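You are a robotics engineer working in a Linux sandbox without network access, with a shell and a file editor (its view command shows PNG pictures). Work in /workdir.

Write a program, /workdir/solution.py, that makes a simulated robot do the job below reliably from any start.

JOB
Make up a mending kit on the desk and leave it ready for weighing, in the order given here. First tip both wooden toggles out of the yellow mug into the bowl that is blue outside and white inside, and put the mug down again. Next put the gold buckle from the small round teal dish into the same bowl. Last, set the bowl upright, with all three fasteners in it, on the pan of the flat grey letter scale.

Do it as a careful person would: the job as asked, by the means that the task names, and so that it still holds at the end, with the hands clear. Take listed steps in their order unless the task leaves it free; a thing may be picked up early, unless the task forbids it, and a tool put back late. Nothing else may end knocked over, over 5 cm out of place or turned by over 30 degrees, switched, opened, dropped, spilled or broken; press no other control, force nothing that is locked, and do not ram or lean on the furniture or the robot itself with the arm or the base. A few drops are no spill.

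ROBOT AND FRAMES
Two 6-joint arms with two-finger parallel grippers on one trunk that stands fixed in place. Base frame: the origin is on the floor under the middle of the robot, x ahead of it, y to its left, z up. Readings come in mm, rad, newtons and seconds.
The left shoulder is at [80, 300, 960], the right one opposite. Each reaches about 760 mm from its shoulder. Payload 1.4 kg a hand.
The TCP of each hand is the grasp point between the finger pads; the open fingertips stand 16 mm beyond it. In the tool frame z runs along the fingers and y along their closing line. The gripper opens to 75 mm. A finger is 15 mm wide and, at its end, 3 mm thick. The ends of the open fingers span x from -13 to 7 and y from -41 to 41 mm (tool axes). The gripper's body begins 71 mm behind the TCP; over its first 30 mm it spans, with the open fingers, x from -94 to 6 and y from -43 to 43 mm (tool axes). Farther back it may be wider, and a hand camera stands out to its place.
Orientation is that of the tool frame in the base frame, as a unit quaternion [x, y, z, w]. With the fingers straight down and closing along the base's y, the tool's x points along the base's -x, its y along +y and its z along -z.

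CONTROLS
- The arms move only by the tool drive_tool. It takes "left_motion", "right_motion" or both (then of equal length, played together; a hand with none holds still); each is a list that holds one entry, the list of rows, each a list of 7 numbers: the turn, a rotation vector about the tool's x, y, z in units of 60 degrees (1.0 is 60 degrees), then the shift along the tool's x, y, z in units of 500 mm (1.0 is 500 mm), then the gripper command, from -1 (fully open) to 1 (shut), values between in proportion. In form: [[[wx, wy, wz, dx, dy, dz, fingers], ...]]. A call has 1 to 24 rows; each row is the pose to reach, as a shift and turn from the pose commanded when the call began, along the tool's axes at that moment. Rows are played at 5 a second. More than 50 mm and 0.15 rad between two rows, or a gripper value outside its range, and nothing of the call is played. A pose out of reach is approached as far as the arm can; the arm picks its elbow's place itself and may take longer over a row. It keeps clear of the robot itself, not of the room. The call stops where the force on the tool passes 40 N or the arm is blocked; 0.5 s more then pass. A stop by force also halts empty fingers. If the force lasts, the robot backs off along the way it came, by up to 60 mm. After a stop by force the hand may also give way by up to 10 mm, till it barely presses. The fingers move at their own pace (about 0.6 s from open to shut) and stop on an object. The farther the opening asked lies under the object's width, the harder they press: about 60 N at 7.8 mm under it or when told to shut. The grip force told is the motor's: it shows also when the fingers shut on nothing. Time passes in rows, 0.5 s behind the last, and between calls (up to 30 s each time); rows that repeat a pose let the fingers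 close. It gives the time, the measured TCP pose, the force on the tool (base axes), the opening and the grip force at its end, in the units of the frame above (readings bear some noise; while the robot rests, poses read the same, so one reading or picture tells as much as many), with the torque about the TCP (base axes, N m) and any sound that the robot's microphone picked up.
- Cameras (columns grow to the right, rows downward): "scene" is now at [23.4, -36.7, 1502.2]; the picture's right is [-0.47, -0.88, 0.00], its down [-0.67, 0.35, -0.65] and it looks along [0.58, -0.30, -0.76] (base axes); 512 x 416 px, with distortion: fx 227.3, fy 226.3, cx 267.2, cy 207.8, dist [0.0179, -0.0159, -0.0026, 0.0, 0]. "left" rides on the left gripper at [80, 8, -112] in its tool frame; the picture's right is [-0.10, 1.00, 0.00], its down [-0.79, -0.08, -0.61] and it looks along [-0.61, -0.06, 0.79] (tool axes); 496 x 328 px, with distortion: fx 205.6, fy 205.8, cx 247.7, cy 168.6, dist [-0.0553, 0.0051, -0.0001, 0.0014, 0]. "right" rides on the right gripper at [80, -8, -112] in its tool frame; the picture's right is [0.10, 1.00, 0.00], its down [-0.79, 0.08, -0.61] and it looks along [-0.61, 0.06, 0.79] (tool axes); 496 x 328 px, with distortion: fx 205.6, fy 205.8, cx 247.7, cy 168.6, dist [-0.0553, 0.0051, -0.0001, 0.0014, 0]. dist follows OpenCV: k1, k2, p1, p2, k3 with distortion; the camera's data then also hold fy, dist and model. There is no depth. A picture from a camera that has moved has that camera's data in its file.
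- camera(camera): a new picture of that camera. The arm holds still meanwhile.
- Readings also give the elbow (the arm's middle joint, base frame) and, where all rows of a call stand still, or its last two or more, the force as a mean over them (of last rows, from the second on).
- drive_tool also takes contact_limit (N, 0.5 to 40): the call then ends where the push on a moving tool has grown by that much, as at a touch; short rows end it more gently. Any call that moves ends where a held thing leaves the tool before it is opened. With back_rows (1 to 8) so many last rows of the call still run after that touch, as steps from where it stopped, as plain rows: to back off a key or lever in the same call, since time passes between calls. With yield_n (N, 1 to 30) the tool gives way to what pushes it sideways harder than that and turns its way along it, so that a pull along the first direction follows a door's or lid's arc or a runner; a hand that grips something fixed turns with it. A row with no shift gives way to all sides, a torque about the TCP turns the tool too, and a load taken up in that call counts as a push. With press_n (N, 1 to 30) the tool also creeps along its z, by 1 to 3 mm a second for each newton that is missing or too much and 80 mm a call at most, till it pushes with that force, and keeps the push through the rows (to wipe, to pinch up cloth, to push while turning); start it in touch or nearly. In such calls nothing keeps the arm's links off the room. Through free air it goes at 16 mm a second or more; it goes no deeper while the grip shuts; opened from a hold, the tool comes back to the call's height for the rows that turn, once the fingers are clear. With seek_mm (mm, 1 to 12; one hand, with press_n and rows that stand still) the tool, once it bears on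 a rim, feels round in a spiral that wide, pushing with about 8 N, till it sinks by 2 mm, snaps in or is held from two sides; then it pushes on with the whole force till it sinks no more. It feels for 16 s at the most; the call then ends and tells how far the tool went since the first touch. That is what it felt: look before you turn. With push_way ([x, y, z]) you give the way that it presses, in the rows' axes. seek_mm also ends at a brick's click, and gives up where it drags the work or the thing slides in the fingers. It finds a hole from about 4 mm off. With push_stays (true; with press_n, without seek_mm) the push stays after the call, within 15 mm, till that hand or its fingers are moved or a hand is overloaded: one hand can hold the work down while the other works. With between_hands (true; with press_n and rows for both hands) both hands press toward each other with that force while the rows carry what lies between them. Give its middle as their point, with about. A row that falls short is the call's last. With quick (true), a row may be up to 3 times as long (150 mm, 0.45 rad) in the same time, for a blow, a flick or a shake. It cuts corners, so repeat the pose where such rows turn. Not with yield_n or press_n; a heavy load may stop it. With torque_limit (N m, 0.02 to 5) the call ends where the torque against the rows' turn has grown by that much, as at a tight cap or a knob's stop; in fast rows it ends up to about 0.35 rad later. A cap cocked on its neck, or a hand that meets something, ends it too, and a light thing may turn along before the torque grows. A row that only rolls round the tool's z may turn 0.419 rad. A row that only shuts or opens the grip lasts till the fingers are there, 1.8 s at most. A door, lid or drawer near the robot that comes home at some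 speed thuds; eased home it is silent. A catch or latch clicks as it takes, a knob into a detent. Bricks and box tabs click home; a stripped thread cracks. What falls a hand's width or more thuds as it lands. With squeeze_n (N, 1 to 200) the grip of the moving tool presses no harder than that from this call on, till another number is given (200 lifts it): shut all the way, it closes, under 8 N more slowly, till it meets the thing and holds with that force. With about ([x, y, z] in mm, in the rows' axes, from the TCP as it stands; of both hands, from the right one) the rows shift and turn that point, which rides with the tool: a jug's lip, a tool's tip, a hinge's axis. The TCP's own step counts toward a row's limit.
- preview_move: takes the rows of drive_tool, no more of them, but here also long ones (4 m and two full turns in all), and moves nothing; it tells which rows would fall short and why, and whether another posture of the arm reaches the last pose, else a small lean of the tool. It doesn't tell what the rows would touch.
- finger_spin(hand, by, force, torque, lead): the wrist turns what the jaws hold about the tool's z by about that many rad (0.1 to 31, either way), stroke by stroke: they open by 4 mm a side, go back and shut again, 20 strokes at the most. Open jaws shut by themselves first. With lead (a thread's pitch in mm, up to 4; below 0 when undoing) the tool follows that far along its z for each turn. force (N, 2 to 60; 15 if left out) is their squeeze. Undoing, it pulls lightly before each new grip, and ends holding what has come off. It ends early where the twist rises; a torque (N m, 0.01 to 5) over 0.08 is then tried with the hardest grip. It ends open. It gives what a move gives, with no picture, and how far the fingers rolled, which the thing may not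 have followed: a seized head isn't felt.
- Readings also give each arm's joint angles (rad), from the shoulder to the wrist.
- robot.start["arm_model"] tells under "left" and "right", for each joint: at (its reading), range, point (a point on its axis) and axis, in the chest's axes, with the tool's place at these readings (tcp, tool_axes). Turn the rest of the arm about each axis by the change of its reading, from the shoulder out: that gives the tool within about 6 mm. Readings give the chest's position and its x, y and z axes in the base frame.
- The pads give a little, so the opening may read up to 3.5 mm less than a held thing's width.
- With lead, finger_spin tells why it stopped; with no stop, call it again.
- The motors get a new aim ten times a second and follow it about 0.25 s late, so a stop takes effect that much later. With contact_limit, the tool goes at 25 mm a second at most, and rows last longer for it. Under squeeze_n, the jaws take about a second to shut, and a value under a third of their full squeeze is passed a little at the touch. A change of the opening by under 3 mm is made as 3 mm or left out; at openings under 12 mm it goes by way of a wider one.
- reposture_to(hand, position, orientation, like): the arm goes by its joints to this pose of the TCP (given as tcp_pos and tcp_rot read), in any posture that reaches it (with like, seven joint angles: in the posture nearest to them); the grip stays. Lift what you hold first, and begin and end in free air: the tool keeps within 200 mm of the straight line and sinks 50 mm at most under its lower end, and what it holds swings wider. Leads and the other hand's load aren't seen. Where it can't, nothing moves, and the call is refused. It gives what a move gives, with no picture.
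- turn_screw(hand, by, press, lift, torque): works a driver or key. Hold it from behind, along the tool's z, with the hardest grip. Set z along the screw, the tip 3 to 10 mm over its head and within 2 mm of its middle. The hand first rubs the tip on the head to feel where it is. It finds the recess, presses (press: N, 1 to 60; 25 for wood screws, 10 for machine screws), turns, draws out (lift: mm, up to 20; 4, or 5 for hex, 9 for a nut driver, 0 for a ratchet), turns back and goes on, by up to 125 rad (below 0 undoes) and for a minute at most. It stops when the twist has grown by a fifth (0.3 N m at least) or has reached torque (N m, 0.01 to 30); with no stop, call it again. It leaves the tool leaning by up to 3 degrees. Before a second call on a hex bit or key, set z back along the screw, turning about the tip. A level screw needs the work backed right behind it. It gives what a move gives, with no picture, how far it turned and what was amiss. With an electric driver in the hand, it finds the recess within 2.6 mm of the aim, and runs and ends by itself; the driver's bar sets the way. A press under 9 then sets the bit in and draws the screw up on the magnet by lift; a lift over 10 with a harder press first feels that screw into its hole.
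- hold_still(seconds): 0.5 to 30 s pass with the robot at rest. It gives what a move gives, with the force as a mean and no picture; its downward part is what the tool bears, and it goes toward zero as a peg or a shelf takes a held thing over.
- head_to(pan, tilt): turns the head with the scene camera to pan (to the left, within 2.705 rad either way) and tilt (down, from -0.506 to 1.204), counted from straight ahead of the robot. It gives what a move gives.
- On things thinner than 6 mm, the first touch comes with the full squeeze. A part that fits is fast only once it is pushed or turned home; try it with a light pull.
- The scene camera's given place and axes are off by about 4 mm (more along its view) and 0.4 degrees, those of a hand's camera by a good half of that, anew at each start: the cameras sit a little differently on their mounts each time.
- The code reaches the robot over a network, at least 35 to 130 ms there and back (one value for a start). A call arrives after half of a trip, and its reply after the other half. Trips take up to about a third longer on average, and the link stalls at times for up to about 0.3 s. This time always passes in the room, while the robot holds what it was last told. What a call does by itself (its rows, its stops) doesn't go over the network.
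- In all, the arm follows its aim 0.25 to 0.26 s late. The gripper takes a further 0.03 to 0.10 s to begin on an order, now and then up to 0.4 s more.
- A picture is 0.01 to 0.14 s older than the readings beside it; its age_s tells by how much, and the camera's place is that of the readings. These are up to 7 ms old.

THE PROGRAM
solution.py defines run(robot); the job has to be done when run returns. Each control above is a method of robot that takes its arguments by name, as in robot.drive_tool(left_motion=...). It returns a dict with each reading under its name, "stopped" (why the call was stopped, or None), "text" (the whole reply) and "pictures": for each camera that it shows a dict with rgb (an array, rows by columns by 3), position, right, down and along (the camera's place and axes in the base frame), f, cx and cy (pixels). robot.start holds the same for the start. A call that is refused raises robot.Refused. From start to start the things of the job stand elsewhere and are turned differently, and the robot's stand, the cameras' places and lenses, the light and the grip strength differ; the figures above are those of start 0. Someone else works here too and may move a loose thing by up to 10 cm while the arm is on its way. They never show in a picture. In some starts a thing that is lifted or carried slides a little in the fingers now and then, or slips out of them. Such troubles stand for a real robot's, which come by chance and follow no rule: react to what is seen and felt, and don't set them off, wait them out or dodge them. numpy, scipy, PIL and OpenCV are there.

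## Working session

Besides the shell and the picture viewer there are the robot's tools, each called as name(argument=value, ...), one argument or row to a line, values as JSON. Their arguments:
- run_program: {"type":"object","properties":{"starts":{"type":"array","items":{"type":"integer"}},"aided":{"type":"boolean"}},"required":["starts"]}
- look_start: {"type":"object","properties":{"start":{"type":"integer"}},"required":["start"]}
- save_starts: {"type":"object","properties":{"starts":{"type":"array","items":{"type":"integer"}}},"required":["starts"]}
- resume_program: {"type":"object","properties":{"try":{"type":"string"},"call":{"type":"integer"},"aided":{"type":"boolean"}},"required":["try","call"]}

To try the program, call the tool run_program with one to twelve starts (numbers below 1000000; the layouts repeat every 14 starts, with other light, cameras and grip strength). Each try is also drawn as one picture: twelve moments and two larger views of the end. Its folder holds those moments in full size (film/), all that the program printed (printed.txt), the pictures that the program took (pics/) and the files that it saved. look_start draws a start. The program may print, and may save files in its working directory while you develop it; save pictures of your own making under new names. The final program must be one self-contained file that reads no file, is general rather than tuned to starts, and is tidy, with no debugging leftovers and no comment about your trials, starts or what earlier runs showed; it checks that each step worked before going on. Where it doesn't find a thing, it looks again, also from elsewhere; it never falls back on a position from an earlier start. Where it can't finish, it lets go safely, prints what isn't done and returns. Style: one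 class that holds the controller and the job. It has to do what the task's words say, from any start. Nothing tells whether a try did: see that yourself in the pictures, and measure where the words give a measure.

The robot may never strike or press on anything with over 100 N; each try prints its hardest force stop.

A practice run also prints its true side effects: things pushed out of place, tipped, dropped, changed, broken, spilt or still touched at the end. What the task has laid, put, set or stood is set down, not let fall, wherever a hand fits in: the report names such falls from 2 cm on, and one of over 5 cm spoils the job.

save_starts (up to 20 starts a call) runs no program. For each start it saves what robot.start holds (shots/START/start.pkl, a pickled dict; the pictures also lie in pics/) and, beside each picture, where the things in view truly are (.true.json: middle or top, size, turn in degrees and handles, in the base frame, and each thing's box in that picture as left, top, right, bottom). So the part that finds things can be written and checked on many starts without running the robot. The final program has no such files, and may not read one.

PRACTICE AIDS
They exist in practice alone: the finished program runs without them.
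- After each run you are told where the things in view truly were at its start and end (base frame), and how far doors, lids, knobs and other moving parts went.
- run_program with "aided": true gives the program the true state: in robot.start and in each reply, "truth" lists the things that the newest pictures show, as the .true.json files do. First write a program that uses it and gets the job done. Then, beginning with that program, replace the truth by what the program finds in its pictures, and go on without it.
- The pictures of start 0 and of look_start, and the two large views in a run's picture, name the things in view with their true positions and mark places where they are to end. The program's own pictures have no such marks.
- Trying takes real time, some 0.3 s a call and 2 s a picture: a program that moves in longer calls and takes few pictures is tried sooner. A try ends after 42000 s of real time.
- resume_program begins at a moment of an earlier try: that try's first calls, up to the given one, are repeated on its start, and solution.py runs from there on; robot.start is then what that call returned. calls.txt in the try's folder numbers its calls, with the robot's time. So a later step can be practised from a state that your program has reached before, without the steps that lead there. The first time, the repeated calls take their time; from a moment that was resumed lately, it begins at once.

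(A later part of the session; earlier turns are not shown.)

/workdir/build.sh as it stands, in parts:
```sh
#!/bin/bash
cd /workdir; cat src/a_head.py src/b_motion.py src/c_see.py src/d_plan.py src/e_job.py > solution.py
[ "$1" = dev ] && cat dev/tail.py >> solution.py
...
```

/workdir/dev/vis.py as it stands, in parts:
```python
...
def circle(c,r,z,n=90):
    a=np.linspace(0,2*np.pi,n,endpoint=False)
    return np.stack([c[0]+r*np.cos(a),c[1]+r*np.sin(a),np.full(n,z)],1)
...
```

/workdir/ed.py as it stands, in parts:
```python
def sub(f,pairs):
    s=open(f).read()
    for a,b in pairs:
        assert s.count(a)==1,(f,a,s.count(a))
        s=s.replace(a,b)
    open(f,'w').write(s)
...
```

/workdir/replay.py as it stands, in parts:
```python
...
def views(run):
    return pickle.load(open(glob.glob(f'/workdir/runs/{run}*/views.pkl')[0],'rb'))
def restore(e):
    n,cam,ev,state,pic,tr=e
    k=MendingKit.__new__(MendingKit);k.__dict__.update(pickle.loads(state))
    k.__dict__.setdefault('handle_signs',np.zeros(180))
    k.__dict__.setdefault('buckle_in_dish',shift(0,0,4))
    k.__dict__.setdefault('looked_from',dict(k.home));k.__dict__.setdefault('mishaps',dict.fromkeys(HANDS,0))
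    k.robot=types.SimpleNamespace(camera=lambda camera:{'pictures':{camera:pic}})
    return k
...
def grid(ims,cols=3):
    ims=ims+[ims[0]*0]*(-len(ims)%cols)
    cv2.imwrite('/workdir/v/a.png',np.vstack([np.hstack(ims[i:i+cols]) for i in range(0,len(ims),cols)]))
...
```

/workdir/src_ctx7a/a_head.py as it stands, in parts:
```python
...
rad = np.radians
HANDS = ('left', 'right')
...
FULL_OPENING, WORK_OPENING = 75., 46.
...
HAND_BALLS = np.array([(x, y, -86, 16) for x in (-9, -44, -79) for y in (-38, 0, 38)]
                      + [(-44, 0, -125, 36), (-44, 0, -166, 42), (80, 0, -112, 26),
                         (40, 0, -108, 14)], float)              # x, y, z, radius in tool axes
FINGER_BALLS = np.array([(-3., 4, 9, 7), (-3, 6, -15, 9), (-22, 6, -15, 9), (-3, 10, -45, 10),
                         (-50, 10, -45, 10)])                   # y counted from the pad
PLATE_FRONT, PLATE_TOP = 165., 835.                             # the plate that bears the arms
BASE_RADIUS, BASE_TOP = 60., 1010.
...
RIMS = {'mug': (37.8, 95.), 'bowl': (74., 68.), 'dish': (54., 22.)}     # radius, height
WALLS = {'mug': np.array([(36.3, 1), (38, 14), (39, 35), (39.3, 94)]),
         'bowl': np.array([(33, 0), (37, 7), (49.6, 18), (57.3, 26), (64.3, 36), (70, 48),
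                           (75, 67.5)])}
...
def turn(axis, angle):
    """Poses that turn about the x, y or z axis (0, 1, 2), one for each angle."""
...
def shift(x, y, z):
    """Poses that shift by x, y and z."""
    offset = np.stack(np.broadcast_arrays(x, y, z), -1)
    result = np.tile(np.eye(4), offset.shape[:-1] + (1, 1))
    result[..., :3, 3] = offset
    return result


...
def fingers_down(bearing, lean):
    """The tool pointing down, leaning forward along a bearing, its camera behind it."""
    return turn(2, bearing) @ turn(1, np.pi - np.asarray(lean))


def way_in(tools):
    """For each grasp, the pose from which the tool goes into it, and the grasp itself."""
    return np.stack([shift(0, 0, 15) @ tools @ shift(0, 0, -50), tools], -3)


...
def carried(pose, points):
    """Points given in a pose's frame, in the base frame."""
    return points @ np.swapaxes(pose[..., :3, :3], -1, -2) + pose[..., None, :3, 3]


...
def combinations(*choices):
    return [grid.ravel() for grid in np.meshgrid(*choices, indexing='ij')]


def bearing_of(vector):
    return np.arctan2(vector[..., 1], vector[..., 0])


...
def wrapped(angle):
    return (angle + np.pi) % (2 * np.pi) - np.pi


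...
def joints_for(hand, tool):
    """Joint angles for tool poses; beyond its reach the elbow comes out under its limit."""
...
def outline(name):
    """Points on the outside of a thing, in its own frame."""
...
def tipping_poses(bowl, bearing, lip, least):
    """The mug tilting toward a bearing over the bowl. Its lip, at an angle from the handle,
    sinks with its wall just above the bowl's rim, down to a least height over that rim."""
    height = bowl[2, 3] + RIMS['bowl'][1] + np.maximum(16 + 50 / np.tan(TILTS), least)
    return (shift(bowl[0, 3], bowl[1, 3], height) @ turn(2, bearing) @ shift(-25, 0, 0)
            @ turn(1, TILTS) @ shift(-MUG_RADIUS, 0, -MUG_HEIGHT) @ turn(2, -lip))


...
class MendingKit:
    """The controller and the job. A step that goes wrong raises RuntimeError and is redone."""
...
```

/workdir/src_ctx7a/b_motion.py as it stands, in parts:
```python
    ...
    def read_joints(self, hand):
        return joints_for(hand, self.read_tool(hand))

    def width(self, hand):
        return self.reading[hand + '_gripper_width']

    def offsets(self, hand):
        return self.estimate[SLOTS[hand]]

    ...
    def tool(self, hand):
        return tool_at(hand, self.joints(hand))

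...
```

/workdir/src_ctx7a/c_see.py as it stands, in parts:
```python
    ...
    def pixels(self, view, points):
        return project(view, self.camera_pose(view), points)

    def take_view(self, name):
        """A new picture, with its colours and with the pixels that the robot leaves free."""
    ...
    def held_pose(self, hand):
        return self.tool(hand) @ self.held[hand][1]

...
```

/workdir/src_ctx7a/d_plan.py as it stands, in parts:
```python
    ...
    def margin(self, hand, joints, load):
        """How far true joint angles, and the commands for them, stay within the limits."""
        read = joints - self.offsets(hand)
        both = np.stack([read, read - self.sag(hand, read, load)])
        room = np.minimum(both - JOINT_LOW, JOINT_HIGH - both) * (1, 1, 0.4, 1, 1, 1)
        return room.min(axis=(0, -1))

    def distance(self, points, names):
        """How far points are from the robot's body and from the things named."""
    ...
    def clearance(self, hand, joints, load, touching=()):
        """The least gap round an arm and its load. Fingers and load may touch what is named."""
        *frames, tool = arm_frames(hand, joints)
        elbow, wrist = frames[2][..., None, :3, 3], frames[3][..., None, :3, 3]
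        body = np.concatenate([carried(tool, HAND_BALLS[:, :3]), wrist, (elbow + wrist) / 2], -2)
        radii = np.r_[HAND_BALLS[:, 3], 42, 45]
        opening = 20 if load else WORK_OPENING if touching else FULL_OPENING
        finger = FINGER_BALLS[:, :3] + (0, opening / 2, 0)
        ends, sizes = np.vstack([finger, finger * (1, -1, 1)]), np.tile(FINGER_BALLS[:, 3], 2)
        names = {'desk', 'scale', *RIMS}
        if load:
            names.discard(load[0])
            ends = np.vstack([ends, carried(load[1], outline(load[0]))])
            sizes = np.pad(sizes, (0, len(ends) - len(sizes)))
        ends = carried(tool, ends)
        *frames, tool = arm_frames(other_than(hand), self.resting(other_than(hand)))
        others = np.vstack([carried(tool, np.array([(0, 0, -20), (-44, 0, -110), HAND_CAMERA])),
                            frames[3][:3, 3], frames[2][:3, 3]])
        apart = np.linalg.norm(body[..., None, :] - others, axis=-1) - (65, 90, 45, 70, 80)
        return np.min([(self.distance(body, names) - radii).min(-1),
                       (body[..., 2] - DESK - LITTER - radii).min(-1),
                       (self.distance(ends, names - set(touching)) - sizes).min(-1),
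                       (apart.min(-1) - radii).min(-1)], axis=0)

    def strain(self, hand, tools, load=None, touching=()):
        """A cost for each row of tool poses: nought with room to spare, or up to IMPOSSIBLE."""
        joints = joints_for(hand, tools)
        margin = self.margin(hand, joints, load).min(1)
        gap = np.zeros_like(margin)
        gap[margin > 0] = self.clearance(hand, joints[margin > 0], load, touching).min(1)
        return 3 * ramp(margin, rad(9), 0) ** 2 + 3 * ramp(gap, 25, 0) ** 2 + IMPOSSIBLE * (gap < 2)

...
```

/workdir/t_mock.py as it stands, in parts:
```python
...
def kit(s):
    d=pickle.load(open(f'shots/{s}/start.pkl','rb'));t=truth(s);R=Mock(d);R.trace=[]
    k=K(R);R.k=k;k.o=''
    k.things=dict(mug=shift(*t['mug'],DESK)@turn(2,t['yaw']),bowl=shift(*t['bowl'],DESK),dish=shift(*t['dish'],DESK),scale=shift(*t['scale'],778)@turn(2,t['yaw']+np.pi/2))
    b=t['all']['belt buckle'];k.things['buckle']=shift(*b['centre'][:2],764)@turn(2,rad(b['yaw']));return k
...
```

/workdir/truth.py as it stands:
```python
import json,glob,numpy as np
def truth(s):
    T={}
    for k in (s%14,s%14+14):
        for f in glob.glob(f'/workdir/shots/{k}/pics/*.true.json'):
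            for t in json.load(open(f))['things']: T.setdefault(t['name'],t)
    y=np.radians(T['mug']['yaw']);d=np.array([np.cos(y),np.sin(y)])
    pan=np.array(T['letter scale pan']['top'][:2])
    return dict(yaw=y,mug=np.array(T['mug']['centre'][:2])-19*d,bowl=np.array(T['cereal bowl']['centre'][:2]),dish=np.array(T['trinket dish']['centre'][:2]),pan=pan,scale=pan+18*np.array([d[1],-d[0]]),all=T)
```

View /workdir/runs/025_start144/film.png

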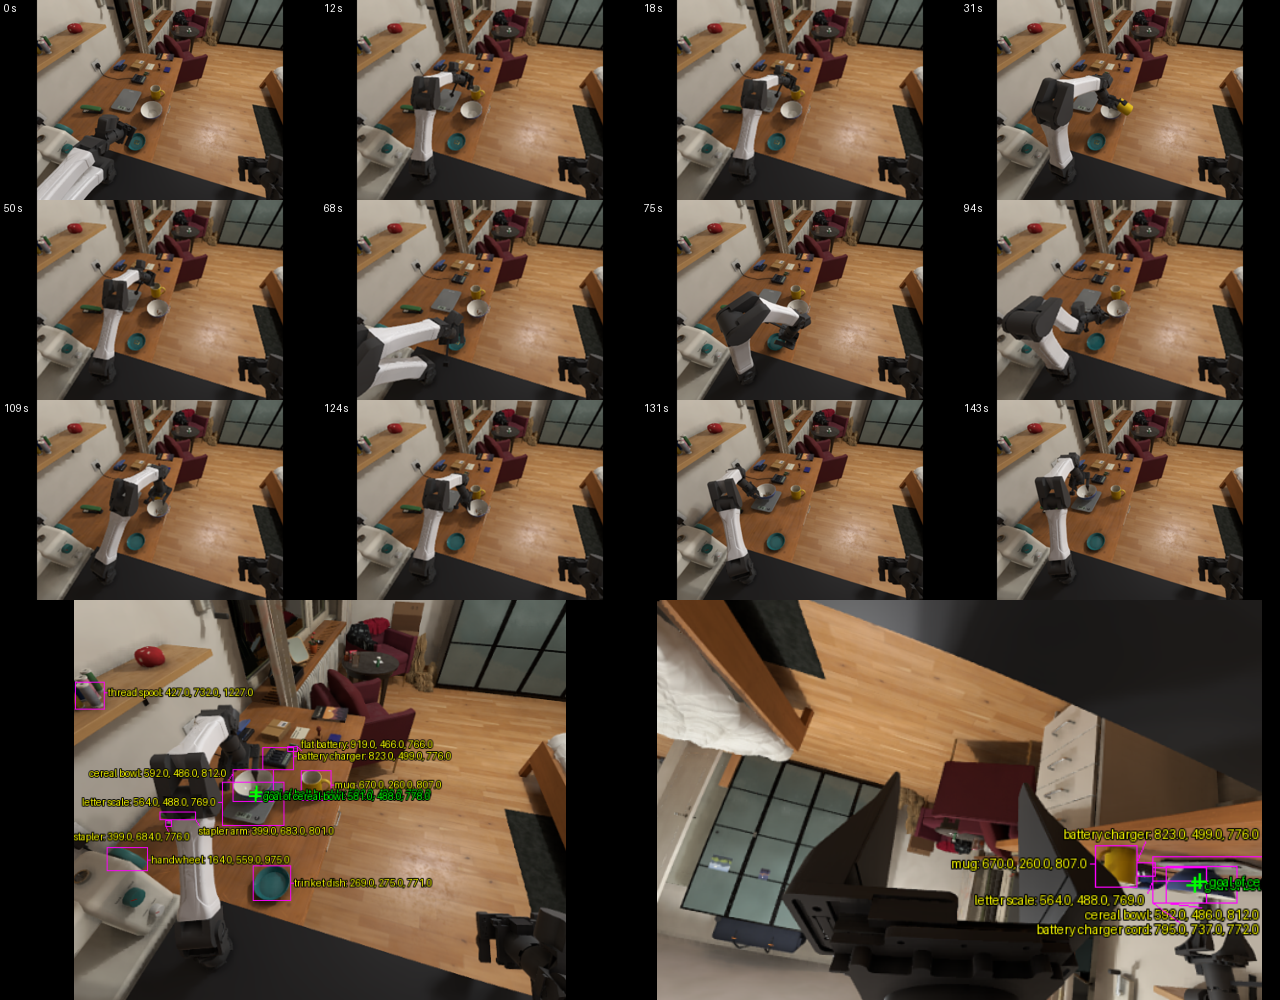

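```bash
cd /workdir && cat replay.py | head -40; cat > t_tmp.py <<'E'
from replay import *
L=pickle.load(open('runs/025_start144/log.pkl','rb'))
V=pickle.load(open('runs/025_start144/views.pkl','rb'))
st=[pickle.loads(v[3]) for v in V if v[0]==33][0]
k=MendingKit.__new__(MendingKit); k.__dict__.update(st)
print('offs',np.degrees(k.offsets('left')))
for i in range(19,30):
    n,kw,r=L[i-1]
    if n!='drive_tool': continue
    k.reading=r
    T={x['name']:x for x in r.get('truth') or []}
    t=k.tool('left'); b=k.things['bowl']
    print(i,len(kw['left_motion'][0]),'tcp',t[:3,3].round(),'q',np.degrees(k.read_joints('left')).round(),'F',r['left_wrist_force'],'bowl',T.get('cereal bowl',{}).get('centre'),T.get('cereal bowl',{}).get('tilt'),'mug',T.get('mug',{}).get('centre'),T.get('mug',{}).get('tilt'))
    P=k.held_pose('left'); print('    est mug centre',(P@[19,0,47.5,1])[:3].round(),'tilt',np.degrees(np.arccos(P[2,2])).round(), 'axes', t[:3,:3].T.round(2).tolist())
    pts=carried(t,HAND_BALLS[:,:3]); d=k.distance(pts,{'bowl'})-HAND_BALLS[:,3]; j=d.argmin(); print('    ball',HAND_BALLS[j],pts[j].round(),d[j].round())
    f=FINGER_BALLS[:,:3]+(0,4,0); f=np.vstack([f,f*(1,-1,1)]); pts=carried(t,f); d=k.distance(pts,{'bowl'})-np.tile(FINGER_BALLS[:,3],2); j=d.argmin(); print('    finger',f[j],pts[j].round(),d[j].round())
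    o=outline('mug'); pts=carried(P,o); d=k.distance(pts,{'bowl'}); j=d.argmin(); print('    mug',o[j],pts[j].round(),d[j].round())
print(b[:3,3])
E
python3 t_tmp.py
```

```text
import sys,pickle,time,numpy as np,cv2,types,glob
exec(''.join(open(f'/workdir/src/{f}.py').read() for f in('a_head','b_motion','c_see','d_plan','e_job')))
np.set_printoptions(precision=2,suppress=True,linewidth=200)
_fl=MendingKit.fit_lines
def _fit(self,view,*a):
    r=_fl(self,view,*a);view['fit']=r[2].round(2);return r
MendingKit.fit_lines=_fit
def views(run):
    return pickle.load(open(glob.glob(f'/workdir/runs/{run}*/views.pkl')[0],'rb'))
def restore(e):
    n,cam,ev,state,pic,tr=e
    k=MendingKit.__new__(MendingKit);k.__dict__.update(pickle.loads(state))
    k.__dict__.setdefault('handle_signs',np.zeros(180))
    k.__dict__.setdefault('buckle_in_dish',shift(0,0,4))
    k.__dict__.setdefault('looked_from',dict(k.home));k.__dict__.setdefault('mishaps',dict.fromkeys(HANDS,0))
    k.robot=types.SimpleNamespace(camera=lambda camera:{'pictures':{camera:pic}})
    return k
def draw(k,v,n=''):
    im=(v['rgb'][:,:,::-1]*(.6+.4*v['free'][...,None])).astype(np.uint8).copy()
    T=dict(k.things)
    for h in HANDS:
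        if k.held[h]:T[k.held[h][0]]=k.held_pose(h)
    for name,p in T.items():
        pts=ring(*RIMS[name],36) if name in RIMS else np.array([(x,y,0) for x in np.linspace(-110,110,12) for y in(-85,85)]+[(x,y,0) for y in np.linspace(-85,85,10) for x in(-110,110)]) if name=='scale' else np.array([(x,y,3) for x in(-16,16) for y in(-12,12)])
        for q in k.pixels(v,carried(p,pts)):cv2.circle(im,tuple(int(round(a)) for a in q),1,(0,255,0) if name in v.get('seen',[]) else (0,0,255),-1)
    cv2.putText(im,str(n),(4,16),0,.5,(0,255,255),1)
    return cv2.copyMakeBorder(im,0,416-im.shape[0],0,512-im.shape[1],cv2.BORDER_CONSTANT)
def grid(ims,cols=3):
    ims=ims+[ims[0]*0]*(-len(ims)%cols)
    cv2.imwrite('/workdir/v/a.png',np.vstack([np.hstack(ims[i:i+cols]) for i in range(0,len(ims),cols)]))
if __name__=='__main__':
    ims=[]
    for arg in sys.argv[1:]:
        run,ns=arg.split(':')
        for e in views(run):
            if str(e[0]) in ns.split(','):
                k=restore(e);v=k.look(e[1],e[2]);print(run,e[0],v['seen']);ims.append(draw(k,v,f'{run} {e[0]}'))
    grid(ims)
offs [ 1.28  0.39  0.05 -3.82  2.21 -2.44]
19 4 tcp [706. 314. 922.] q [ 5. 58. 45. 32. 25. 25.] F [-7.0, -1.7, -6.2] bowl [490.0, 250.0, 794.0] 0 mug [679.0, 263.0, 884.0] 5
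    est mug centre [696. 264. 885.] tilt 6.0 axes [[-0.51, 0.28, -0.81], [0.47, 0.88, 0.01], [0.72, -0.38, -0.58]]
    ball [  80.    0. -112.   26.] [585. 379. 922.] 96.0
    finger [ -3. -14. -45.] [669. 318. 950.] 149.0
    mug [ -0. -39.   0.] [662. 283. 834.] 84.0
20 13 tcp [580. 225. 913.] q [ -1.  40.  71.  43.  15. -36.] F [9.8, 1.3, -1.3] bowl [490.0, 250.0, 794.0] 0 mug [580.0, 168.0, 906.0] 43
    est mug centre [600. 167. 907.] tilt 43.0 axes [[-0.77, -0.59, -0.22], [-0.43, 0.75, -0.5], [0.47, -0.29, -0.84]]
    ball [ -9.  38. -86.  16.] [530. 284. 968.] 124.0
    finger [-3.  8.  9.] [583. 230. 902.] 67.0
    mug [-27.58  27.58   0.  ] [565. 179. 845.] 22.0
21 13 tcp [474. 197. 900.] q [ -6.  24.  96.  51.   6. -86.] F [3.8, 0.3, -2.5] bowl [490.0, 250.0, 794.0] 0 mug [505.0, 165.0, 884.0] 57
    est mug centre [526. 166. 882.] tilt 58.0 axes [[-0.14, -0.98, 0.14], [-0.97, 0.1, -0.22], [0.2, -0.16, -0.97]]
    ball [-79.  38. -86.  16.] [431. 292. 964.] 120.0
    finger [-3.  8.  9.] [469. 199. 889.] 54.0
    mug [14.92 36.03 31.67] [513. 171. 845.] 17.0
22 2 tcp [473. 195. 897.] q [ -6.  25.  96.  50.   6. -87.] F [1.9, 0.3, -3.3] bowl [490.0, 250.0, 794.0] 0 mug [504.0, 163.0, 881.0] 57
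    est mug centre [524. 164. 880.] tilt 58.0 axes [[-0.14, -0.98, 0.14], [-0.97, 0.11, -0.22], [0.2, -0.16, -0.97]]
    ball [-79.  38. -86.  16.] [430. 290. 961.] 118.0
    finger [-3.  8.  9.] [467. 197. 886.] 51.0
    mug [14.92 36.03 31.67] [511. 169. 843.] 15.0
25 3 tcp [470. 195. 895.] q [ -6.  25.  96.  51.   8. -87.] F [-4.7, -0.3, -2.5] bowl [490.0, 250.0, 794.0] 0 mug [501.0, 162.0, 879.0] 59
    est mug centre [522. 164. 877.] tilt 60.0 axes [[-0.11, -0.98, 0.18], [-0.98, 0.08, -0.19], [0.17, -0.2, -0.97]]
    ball [-79.  38. -86.  16.] [428. 292. 957.] 114.0
    finger [-3.  8.  9.] [465. 197. 884.] 49.0
    mug [14.92 36.03 31.67] [508. 168. 840.] 13.0
26 12 tcp [474. 219. 873.] q [ 10.  41. 100.  41.  54. -76.] F [-4.2, -2.9, -1.1] bowl [490.0, 250.0, 794.0] 0 mug [509.0, 182.0, 886.0] 103
    est mug centre [525. 185. 881.] tilt 104.0 axes [[-0.11, -0.58, 0.8], [-0.98, -0.08, -0.19], [0.18, -0.81, -0.56]]
    ball [-79.   0. -86.  16.] [467. 335. 857.] 20.0
    finger [-50.  14. -45.] [458. 284. 855.] 17.0
    mug [14.92 36.03 95.  ] [511. 223. 837.] 9.0
27 12 tcp [479. 241. 882.] q [ 14.  64.  78.  79.  80. -40.] F [-2.1, -1.8, 1.8] bowl [506.0, 233.0, 807.0] 30 mug [519.0, 216.0, 914.0] 132
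    est mug centre [531. 215. 907.] tilt 132.0 axes [[-0.14, -0.13, 0.98], [-0.97, -0.17, -0.16], [0.19, -0.98, -0.1]]
    ball [-79.   0. -86.  16.] [474. 335. 813.] 3.0
    finger [-50.  14. -45.] [464. 289. 835.] -3.0
    mug [14.92 36.03 95.  ] [518. 228. 850.] 22.0
28 14 tcp [473. 193. 896.] q [ -6.  26.  95.  51.   9. -88.] F [-5.2, 1.6, -4.8] bowl [515.0, 214.0, 794.0] 0 mug [504.0, 162.0, 880.0] 59
    est mug centre [525. 162. 878.] tilt 60.0 axes [[-0.11, -0.98, 0.19], [-0.98, 0.08, -0.19], [0.17, -0.2, -0.96]]
    ball [-79.  38. -86.  16.] [430. 290. 957.] 113.0
    finger [-3.  8.  9.] [467. 195. 885.] 50.0
    mug [14.92 36.03 31.67] [511. 165. 841.] 15.0
29 13 tcp [587. 234. 919.] q [ -0.  43.  64.  49.  15. -32.] F [-2.9, -0.9, -2.9] bowl [515.0, 214.0, 794.0] 0 mug [584.0, 175.0, 911.0] 42
    est mug centre [604. 175. 911.] tilt 42.0 axes [[-0.8, -0.55, -0.23], [-0.4, 0.78, -0.48], [0.45, -0.29, -0.85]]
    ball [ -9.  38. -86.  16.] [541. 294. 976.] 132.0
    finger [-3.  8.  9.] [590. 240. 908.] 74.0
    mug [-27.58  27.58   0.  ] [570. 191. 850.] 24.0
[506.89 247.16 760.  ]
```

```bash
cd /workdir && cat t_mock.py; cat t_p4.py | head -40
```

```text
# kinematic dry run: perfect robot, perfect sight; checks planning code paths
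import sys,pickle,time,numpy as np,cv2,types
exec(''.join(open(f'src/{f}.py').read() for f in('a_head','b_motion','c_see','d_plan','e_job')))
from truth import truth
np.set_printoptions(precision=0,suppress=True,linewidth=200)
class Mock:
    Refused=type('Refused',(Exception,),{})
    def __init__(s,d): s.start=d;s.r={k:v for k,v in d.items() if k!='pictures'};s.n=0;s.rows=0;s.worst=1e9
    def reposture_to(s,**kw): return s.r
    def drive_tool(s,**kw):
        for h in HANDS:
            if h+'_motion' in kw:
                rows=np.array(kw[h+'_motion'][0]);assert 1<=len(rows)<=24
                T0=pose_from(Rotation.from_quat(s.r[h+'_tcp_rot']),s.r[h+'_tcp_pos']) if not hasattr(s,h) else getattr(s,h)
                for r in rows:
                    T=T0@pose_from(Rotation.from_rotvec(r[:3]*rad(60)),r[3:6]*500);q=joints_for(h,T)
                    q=q+s.k.sag(h,q,s.k.held[h]); s.trace.append((h,q,s.k.held[h]))
                setattr(s,h,T);T=tool_at(h,q);s.r=dict(s.r);s.r[h+'_tcp_pos']=T[:3,3];s.r[h+'_tcp_rot']=Rotation.from_matrix(T[:3,:3]).as_quat()
                s.r[h+'_gripper_width']=max((1-rows[-1,6])*37.5,13);s.n+=1;s.rows+=len(rows)
        s.r['stopped']=None;s.r['text']='';return s.r
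class K(MendingKit):
    def look(s,camera,everywhere=False): return dict(name=camera,seen={'mug','bowl','dish','scale','buckle'})
    def find_buckle(s,v): return True
    def gauge(s,h): pass
    def touch_down(s,h): s.slide(h,shift(0,0,-7)@s.aimed_tool(h))
    def plan_upending(s,h):
        c,t=MendingKit.plan_upending(s,h);c2,t2=s.plan_laying(h);L=lambda t:np.degrees(np.arccos(-t[...,2,2])).round();s.o+=f' (grasp {np.degrees(np.arcsin(-s.tool(h)[2,0])):.0f} up {c:.0f} {L(t)} z{t[0,2,3]-760:.0f} lay {L(t2)})';return c,t
    def close_in(s,h,n,p):
        t=MendingKit.close_in(s,h,n,p)
        if s.held[h] and s.held[h][0]=='mug':
            m=t@s.held[h][1];s.o+=' {tip cost %.1f lipz %.0f way %.0f}'%(p(h)[0],carried(m[-1],ring(39,95))[:,2].min()-760,np.linalg.norm((m[0]-s.things['mug'])[:2,3]))
        return t
    def bowl_contents(s,v): return 2,True
    def pick_up(s,n,p):
        h=MendingKit.pick_up(s,n,p);s.o+=f' {n}:{h}';return h
    def travel(s,h,g):
        s.robot.trace.clear();MendingKit.travel(s,h,g)
        tr=s.robot.trace;gap=min(s.clearance(h,q,l) for h,q,l in tr[3:]) if len(tr)>3 else 99;m=min(s.margin(h,q,l) for h,q,l in tr)
        top=max([(tool_at(h,q)@l[1])[2,3] for h,q,l in tr if l]+[0])
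        s.o+=f' [{gap:.0f},{np.degrees(m):.0f}'+(f',z{top-760:.0f}' if top else '')+']'
def kit(s):
    d=pickle.load(open(f'shots/{s}/start.pkl','rb'));t=truth(s);R=Mock(d);R.trace=[]
    k=K(R);R.k=k;k.o=''
    k.things=dict(mug=shift(*t['mug'],DESK)@turn(2,t['yaw']),bowl=shift(*t['bowl'],DESK),dish=shift(*t['dish'],DESK),scale=shift(*t['scale'],778)@turn(2,t['yaw']+np.pi/2))
    b=t['all']['belt buckle'];k.things['buckle']=shift(*b['centre'][:2],764)@turn(2,rad(b['yaw']));return k
if __name__=='__main__':
  for s in range(14):
    k=kit(s);t0=time.time();k.run();print(s,k.o,k.robot.n,k.robot.rows,f'{time.time()-t0:.1f}s')
from t_plan3 import *
k=kit(4);hand='left'
np.set_printoptions(precision=1)
for lean in(45,50,55,60):
  for spot in range(120,241,15):
    for side in(-1,1):
        g=turn(2,rad(spot))@shift(37.5,0,80)@fingers_down(side*np.pi/2,rad(lean));T=k.things['mug']@g
        c=k.strain(hand,np.array([T,backed_off(T)]),None,['mug'])
        if c.max()<100:
            j=joints_for(hand,T);t=k.plan_tipping(hand,g)
            P=pour_poses(k.things['bowl'],t[1],t[2],np.linspace(*TIPPING,7))@g;J=joints_for(hand,P);load='mug',np.linalg.inv(g)
            print(lean,spot,side,c,'gap %.0f'%k.clearance(hand,j,None,['mug']),'tip %.1f'%t[0],D(np.array(t[1:])),D(k.margin(hand,J,load)),k.clearance(hand,J,load,['bowl']).round())
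```

```bash
cd /workdir && cat > t_tmp.py <<'E'
from replay import *
best=[]
for run in sorted(glob.glob('runs/02[135]_*')):
    try: V=pickle.load(open(run+'/views.pkl','rb'))
    except Exception: continue
    for e in V:
        k=restore(e)
        for h in HANDS:
            if h==e[1]: continue
            t=k.tool(h); d=t[:3,3]-np.array(e[4]['position']); n=np.linalg.norm(d)
            if d@np.array(e[4]['along'])/n<0.72: continue
            best.append((abs(d@t[:3,1])/n/n*500,run,e[0],h,e))
best.sort(key=lambda x:-x[0])
ims=[];seen=set()
for s,run,n,h,e in best:
    if (run,h,e[1]) in seen: continue
    seen.add((run,h,e[1]))
    k=restore(e);v=k.take_view(e[1]);t=k.tool(h);w=k.width(h)/2
    c=k.pixels(v,carried(t,np.array([(-20.,0,-50)])))[0]; sc=5
    M=np.array([[sc,0,200-sc*c[0]],[0,sc,200-sc*c[1]]])
    im=cv2.warpAffine((255*(v['rgb'][:,:,::-1]/255.)**.6).astype(np.uint8),M,(400,400),flags=cv2.INTER_CUBIC)
    for y in(-w,w):
        P=k.pixels(v,carried(t,np.array([(7,y,16),(-13,y,16),(-94,y,-71),(6,y,-71)],float)))@M[:,:2].T+M[:,2]
        for p in P: cv2.circle(im,tuple(int(a) for a in p),2,(0,255,0),-1)
    print(round(s,2),run,n,h,e[1]);ims.append(im)
    if len(ims)==6:break
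grid(ims)
E
python3 t_tmp.py
```

```text
1.9 runs/023_start133 130 left right
1.79 runs/025_start128 41 left right
1.78 runs/021_start125 4 right left
1.74 runs/021_start124 43 left right
1.68 runs/021_start125 72 left right
1.65 runs/025_start141 62 right left
```

View /workdir/v/a.png

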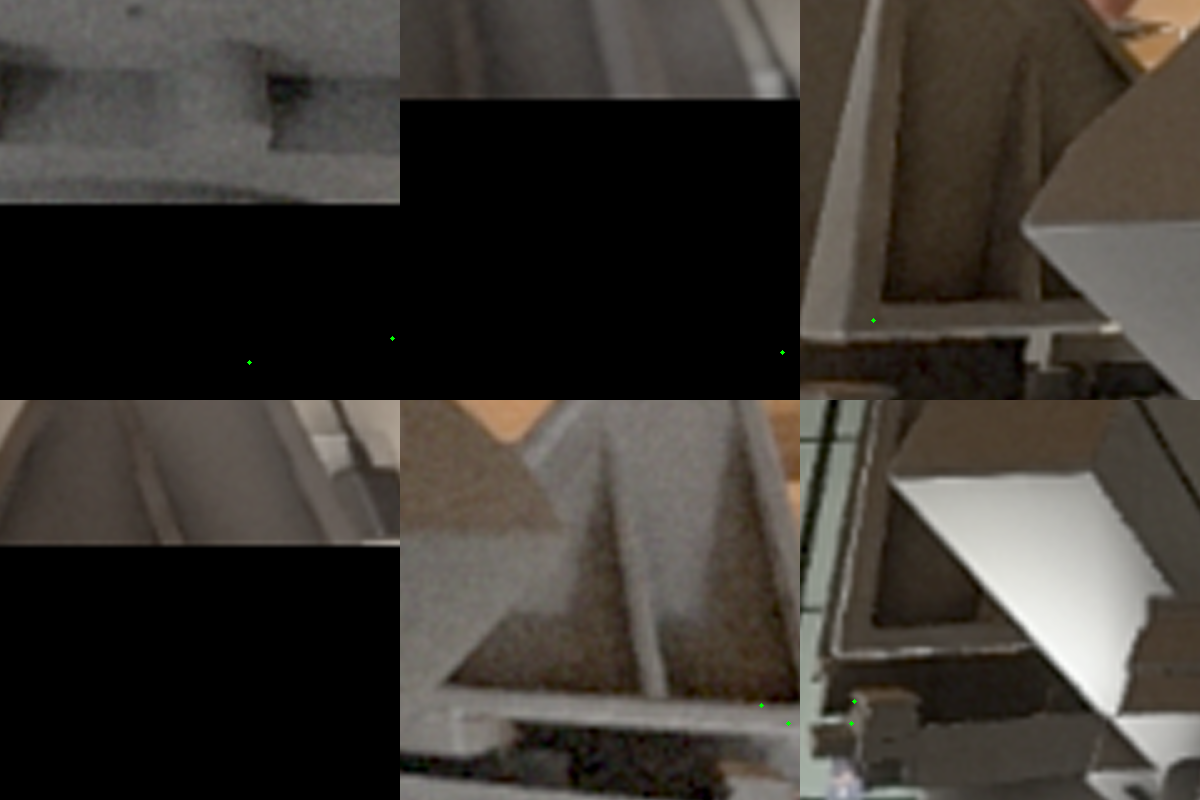

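```bash
cd /workdir && sed -i "s/if h==e\[1\]: continue/if e[1]!='scene': continue/" t_tmp.py && python3 t_tmp.py
```

```text
0.43 runs/023_start131 22 right scene
0.42 runs/023_start130 58 left scene
0.41 runs/021_start116 21 left scene
0.4 runs/023_start128 165 right scene
0.39 runs/025_start140 7 right scene
0.39 runs/023_start126 6 right scene
```

View /workdir/v/a.png

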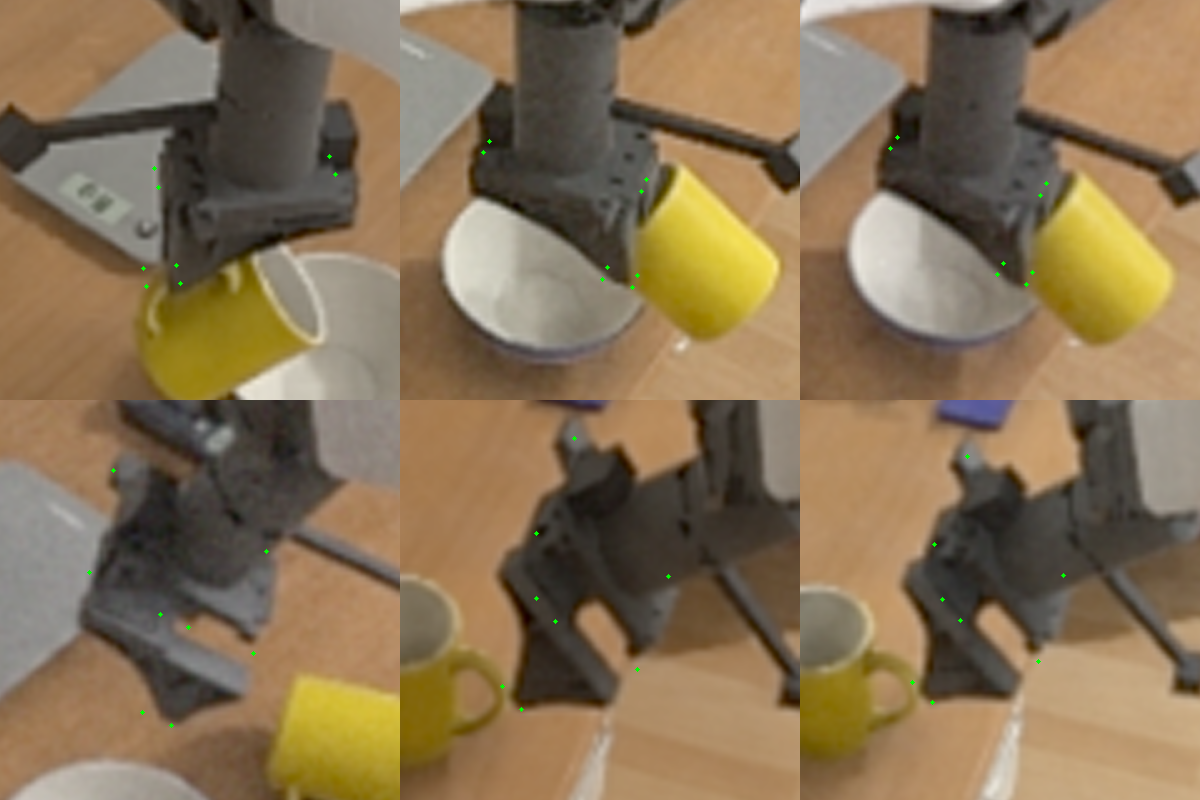

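```bash
cd /workdir && cat ed.py && python3 - <<'E'
from ed import *
sub('src/a_head.py',[("""FINGER_BALLS = np.array([(-3., 4, 9, 7), (-3, 6, -15, 9), (-22, 6, -15, 9), (-3, 10, -45, 10),
                         (-50, 10, -45, 10)])                   # y counted from the pad
""","""FINGER_BALLS = np.array([(-3., 4, 9, 7), (-3, 6, -15, 9), (-27, 6, -17, 9), (-3, 10, -45, 10),
                         (-52, 10, -41, 10), (-82, 10, -58, 10)])       # y counted from the pad
""")])
sub('src/d_plan.py',[('''        """The least gap round an arm and its load. Fingers and load may touch what is named."""
''','''        """The least gap round an arm and its load. The things named may be touched by the
        load, and by fingers that hold no vessel."""
'''),
("""        body = np.concatenate([carried(tool, HAND_BALLS[:, :3]), wrist, (elbow + wrist) / 2], -2)
        radii = np.r_[HAND_BALLS[:, 3], 42, 45]
        opening = 20 if load else WORK_OPENING if touching else FULL_OPENING
        finger = FINGER_BALLS[:, :3] + (0, opening / 2, 0)
        ends, sizes = np.vstack([finger, finger * (1, -1, 1)]), np.tile(FINGER_BALLS[:, 3], 2)
        names = {'desk', 'scale', *RIMS}
        if load:
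            names.discard(load[0])
            ends = np.vstack([ends, carried(load[1], outline(load[0]))])
            sizes = np.pad(sizes, (0, len(ends) - len(sizes)))
        ends = carried(tool, ends)
""","""        opening = 20 if load else WORK_OPENING if touching else FULL_OPENING
        finger = FINGER_BALLS + (0, opening / 2, 0, 0)
        balls, ends = HAND_BALLS, np.vstack([finger, finger * (1, -1, 1, 1)])
        names = {'desk', 'scale', *RIMS}
        if load:
            names.discard(load[0])
            if load[0] in WALLS:
                balls, ends = np.vstack([balls, ends]), ends[:0]
            ends = np.vstack([ends, np.insert(carried(load[1], outline(load[0])), 3, 0, axis=1)])
        body = np.concatenate([carried(tool, balls[:, :3]), wrist, (elbow + wrist) / 2], -2)
        radii, sizes, ends = np.r_[balls[:, 3], 42, 45], ends[:, 3], carried(tool, ends[:, :3])
""")])
E
cat > t_p4.py <<'E'
from t_mock import *
k=kit(4);hand='left';D=lambda a:np.degrees(a).round()
res=[]
for lean in(30,45,54,62):
  for spot in range(45,316,15):
    for side in(-1,1):
      for flip in(0,1):
        g=turn(2,rad(spot))@shift(37.5,0,80)@fingers_down(side*np.pi/2,rad(lean))@turn(2,np.pi*flip)
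        T=way_in(k.things['mug']@g)[None]
        c=k.strain(hand,T,None,['mug'])[0]
        if c>=100: continue
        bearing,lip,least=combinations(rad(np.arange(0,360,10)),rad(np.arange(-120,121,15)),(-8.,8,24,40,56))
        off=lip;lip=wrapped(lip+bearing_of(g[:,2]))
        tools=tipping_poses(k.things['bowl'],*np.array([bearing,lip,least])[...,None])[:,::3]@g
        load='mug',np.linalg.inv(g)
        cost=k.strain(hand,tools,load,['bowl'])+(least+8)/25+100*(abs(lip)<rad(60))
        i=cost.argmin()
        J=joints_for(hand,tools[i])
        res.append((c+cost[i],lean,spot,side,flip,round(c,1),'bear',D(bearing[i]),'off',D(off[i]),'least',least[i],D(k.margin(hand,J,load)).min(),k.clearance(hand,J,load,['bowl']).round(),D(joints_for(hand,T[0,1])),D(J[0]),D(J[-1])))
res.sort(key=lambda r:r[0])
for r in res[:24]:print('%.1f'%r[0],*r[1:])
E
python3 t_p4.py
```

```text
def sub(f,pairs):
    s=open(f).read()
    for a,b in pairs:
        assert s.count(a)==1,(f,a,s.count(a))
        s=s.replace(a,b)
    open(f,'w').write(s)
def between(f,a,b):
    s=open(f).read();i=s.index(a);return s[i:s.index(b,i)]
2.6 62 300 1 0 0.4 bear 80.0 off 30.0 least 40.0 9.0 [61. 68. 74. 77. 60. 39. 17.] [ 8. 56. 70. 18. 54. 48.] [ -9.  24.  96.  35.   2. -75.] [ 15.  49.  87.  36.  75. -76.]
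2.6 62 45 1 0 0.4 bear 90.0 off 30.0 least 40.0 11.0 [61. 68. 74. 77. 60. 39. 17.] [-14.  69.  46.  22. -50. -39.] [-10.  24.  94.  35.  -3. -84.] [  16.   40.  108.   -6.   71. -106.]
2.9 54 150 -1 0 0.0 bear 100.0 off 0.0 least 56.0 8.0 [66. 72. 77. 75. 55. 36. 17.] [ 7. 57. 65. 10. 28. 23.] [  -8.   28.   86.   64.    6. -108.] [ 16.  47.  95.  63.  77. -64.]
3.0 62 315 1 0 0.8 bear 80.0 off 30.0 least 40.0 9.0 [61. 68. 74. 77. 60. 39. 17.] [ 5. 49. 86. -6. 42. 28.] [ -9.  24.  96.  35.   2. -75.] [ 15.  49.  87.  36.  75. -76.]
3.1 62 150 -1 0 0.4 bear 100.0 off 0.0 least 56.0 7.0 [66. 72. 77. 80. 69. 48. 28.] [ 8. 55. 76. -7. 32. 20.] [ -11.   31.   81.   69.   -2. -111.] [ 16.  41.  98.  55.  69. -74.]
3.3 62 165 -1 0 0.6 bear 100.0 off 0.0 least 56.0 7.0 [66. 72. 77. 80. 69. 48. 28.] [  6.  50.  87. -17.  17.   9.] [ -11.   31.   81.   69.   -2. -111.] [ 16.  41.  98.  55.  69. -74.]
3.4 54 165 -1 0 0.4 bear 100.0 off 0.0 least 56.0 8.0 [66. 72. 77. 75. 55. 36. 17.] [ 5. 52. 77. -1. 15. 11.] [  -8.   28.   86.   64.    6. -108.] [ 16.  47.  95.  63.  77. -64.]
4.1 62 240 -1 0 1.9 bear 260.0 off -30.0 least 40.0 12.0 [61. 68. 74. 77. 60. 39. 17.] [-12.  60.  60.  32. -58. -57.] [-3. 24. 95. 35.  1. 81.] [-29.  43. 102.   6. -73.  97.]
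4.3 54 240 -1 0 1.4 bear 100.0 off 0.0 least 56.0 8.0 [66. 72. 77. 75. 55. 36. 17.] [-10.  62.  51.  43. -50. -60.] [  -8.   28.   86.   64.    6. -108.] [ 16.  47.  95.  63.  77. -64.]
4.6 54 300 1 0 0.0 bear 80.0 off 30.0 least 56.0 2.0 [72. 84. 90. 83. 64. 43. 20.] [ 6. 57. 61. 31. 47. 52.] [ -6.  26.  90.  40.  11. -72.] [ 15.  55.  76.  54.  83. -62.]
4.8 62 135 -1 0 0.4 bear 70.0 off 30.0 least 56.0 12.0 [45. 49. 52. 56. 41. 23.  5.] [10. 63. 57. 12. 46. 33.] [ -3.  13. 115.  27.   9. -60.] [ 16.  53.  85.  73.  73. -36.]
5.1 54 315 1 0 0.5 bear 80.0 off 30.0 least 56.0 2.0 [72. 84. 90. 83. 64. 43. 20.] [ 3. 50. 77. 10. 37. 33.] [ -6.  26.  90.  40.  11. -72.] [ 15.  55.  76.  54.  83. -62.]
103.0 54 135 -1 0 0.1 bear 100.0 off 0.0 least 56.0 8.0 [66. 72. 77. 75. 55. 36. 17.] [ 9. 68. 42. 30. 40. 37.] [  -8.   28.   86.   64.    6. -108.] [ 16.  47.  95.  63.  77. -64.]
106.0 45 150 -1 0 0.0 bear 0.0 off 0.0 least -8.0 -69.0 [ 55.  47.  36.   9. -12. -22. -31.] [ 6. 64. 47. 30. 24. 26.] [-2. 51. 54. 90.  0. -2.] [ -1. 102.  14. 152.   1.  -0.]
106.0 45 165 -1 0 0.0 bear 0.0 off 0.0 least -8.0 -69.0 [ 55.  47.  36.   9. -12. -22. -31.] [ 4. 56. 62. 18. 13. 13.] [-2. 51. 54. 90.  0. -2.] [ -1. 102.  14. 152.   1.  -0.]
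106.0 45 300 1 0 0.0 bear 0.0 off -120.0 least -8.0 -92.0 [  10.   -2.  -23.  -46.  -74. -109. -138.] [ 4. 62. 49. 45. 39. 54.] [ -11.   95.   14.  159.  -27. -130.] [ -12.  122.   14. -165.  -32. -115.]
106.0 45 315 1 0 0.0 bear 0.0 off -120.0 least -8.0 -92.0 [  10.   -2.  -23.  -46.  -74. -109. -138.] [ 2. 54. 64. 26. 30. 36.] [ -11.   95.   14.  159.  -27. -130.] [ -12.  122.   14. -165.  -32. -115.]
107.3 45 180 -1 0 1.3 bear 0.0 off -30.0 least -8.0 -73.0 [ 61.  57.  45.  20.  -3. -22. -26.] [ 2. 53. 69. 13.  1.  1.] [ -8.  54.  48. 100. -18. -30.] [ -6. 101.  14. 156. -15. -22.]
107.3 45 240 -1 0 1.3 bear 0.0 off -75.0 least -8.0 -90.0 [ 56.  43.  53.  28.   6. -12. -27.] [ -8.  67.  39.  55. -41. -62.] [-15.  78.  14. 141. -32. -81.] [-12. 106.  14. 173. -32. -63.]
107.3 45 195 -1 0 1.3 bear 0.0 off -45.0 least -8.0 -77.0 [ 61.  52.  50.  22.  -2. -20. -25.] [ -1.  51.  72.  13. -12. -12.] [-10.  61.  37. 112. -25. -46.] [ -8. 102.  14. 160. -22. -34.]
107.3 45 210 -1 0 1.3 bear 0.0 off -60.0 least -8.0 -83.0 [ 59.  45.  51.  25.   1. -16. -26.] [ -3.  52.  69.  19. -24. -26.] [-13.  75.  14. 132. -30. -63.] [-10. 104.  14. 166. -28. -48.]
107.3 45 225 -1 0 1.3 bear 0.0 off -60.0 least -8.0 -83.0 [ 59.  46.  51.  25.   1. -16. -26.] [ -6.  56.  60.  32. -34. -42.] [-13.  75.  14. 132. -30. -63.] [-10. 104.  14. 166. -28. -48.]
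107.5 30 210 -1 0 1.5 bear 0.0 off -60.0 least -8.0 -90.0 [ 53.  42.  38.  15.  -4. -22. -38.] [ -1.  69.  30.  54. -15. -28.] [ -8.  77.  14. 135. -20. -63.] [ -7. 108.  14. 173. -19. -53.]
107.6 30 195 -1 0 1.6 bear 0.0 off -45.0 least -8.0 -85.0 [ 57.  42.  31.   8. -11. -20. -36.] [  0.  70.  30.  51.  -8. -14.] [ -6.  76.  14. 130. -17. -46.] [ -5. 107.  14. 169. -16. -39.]
```

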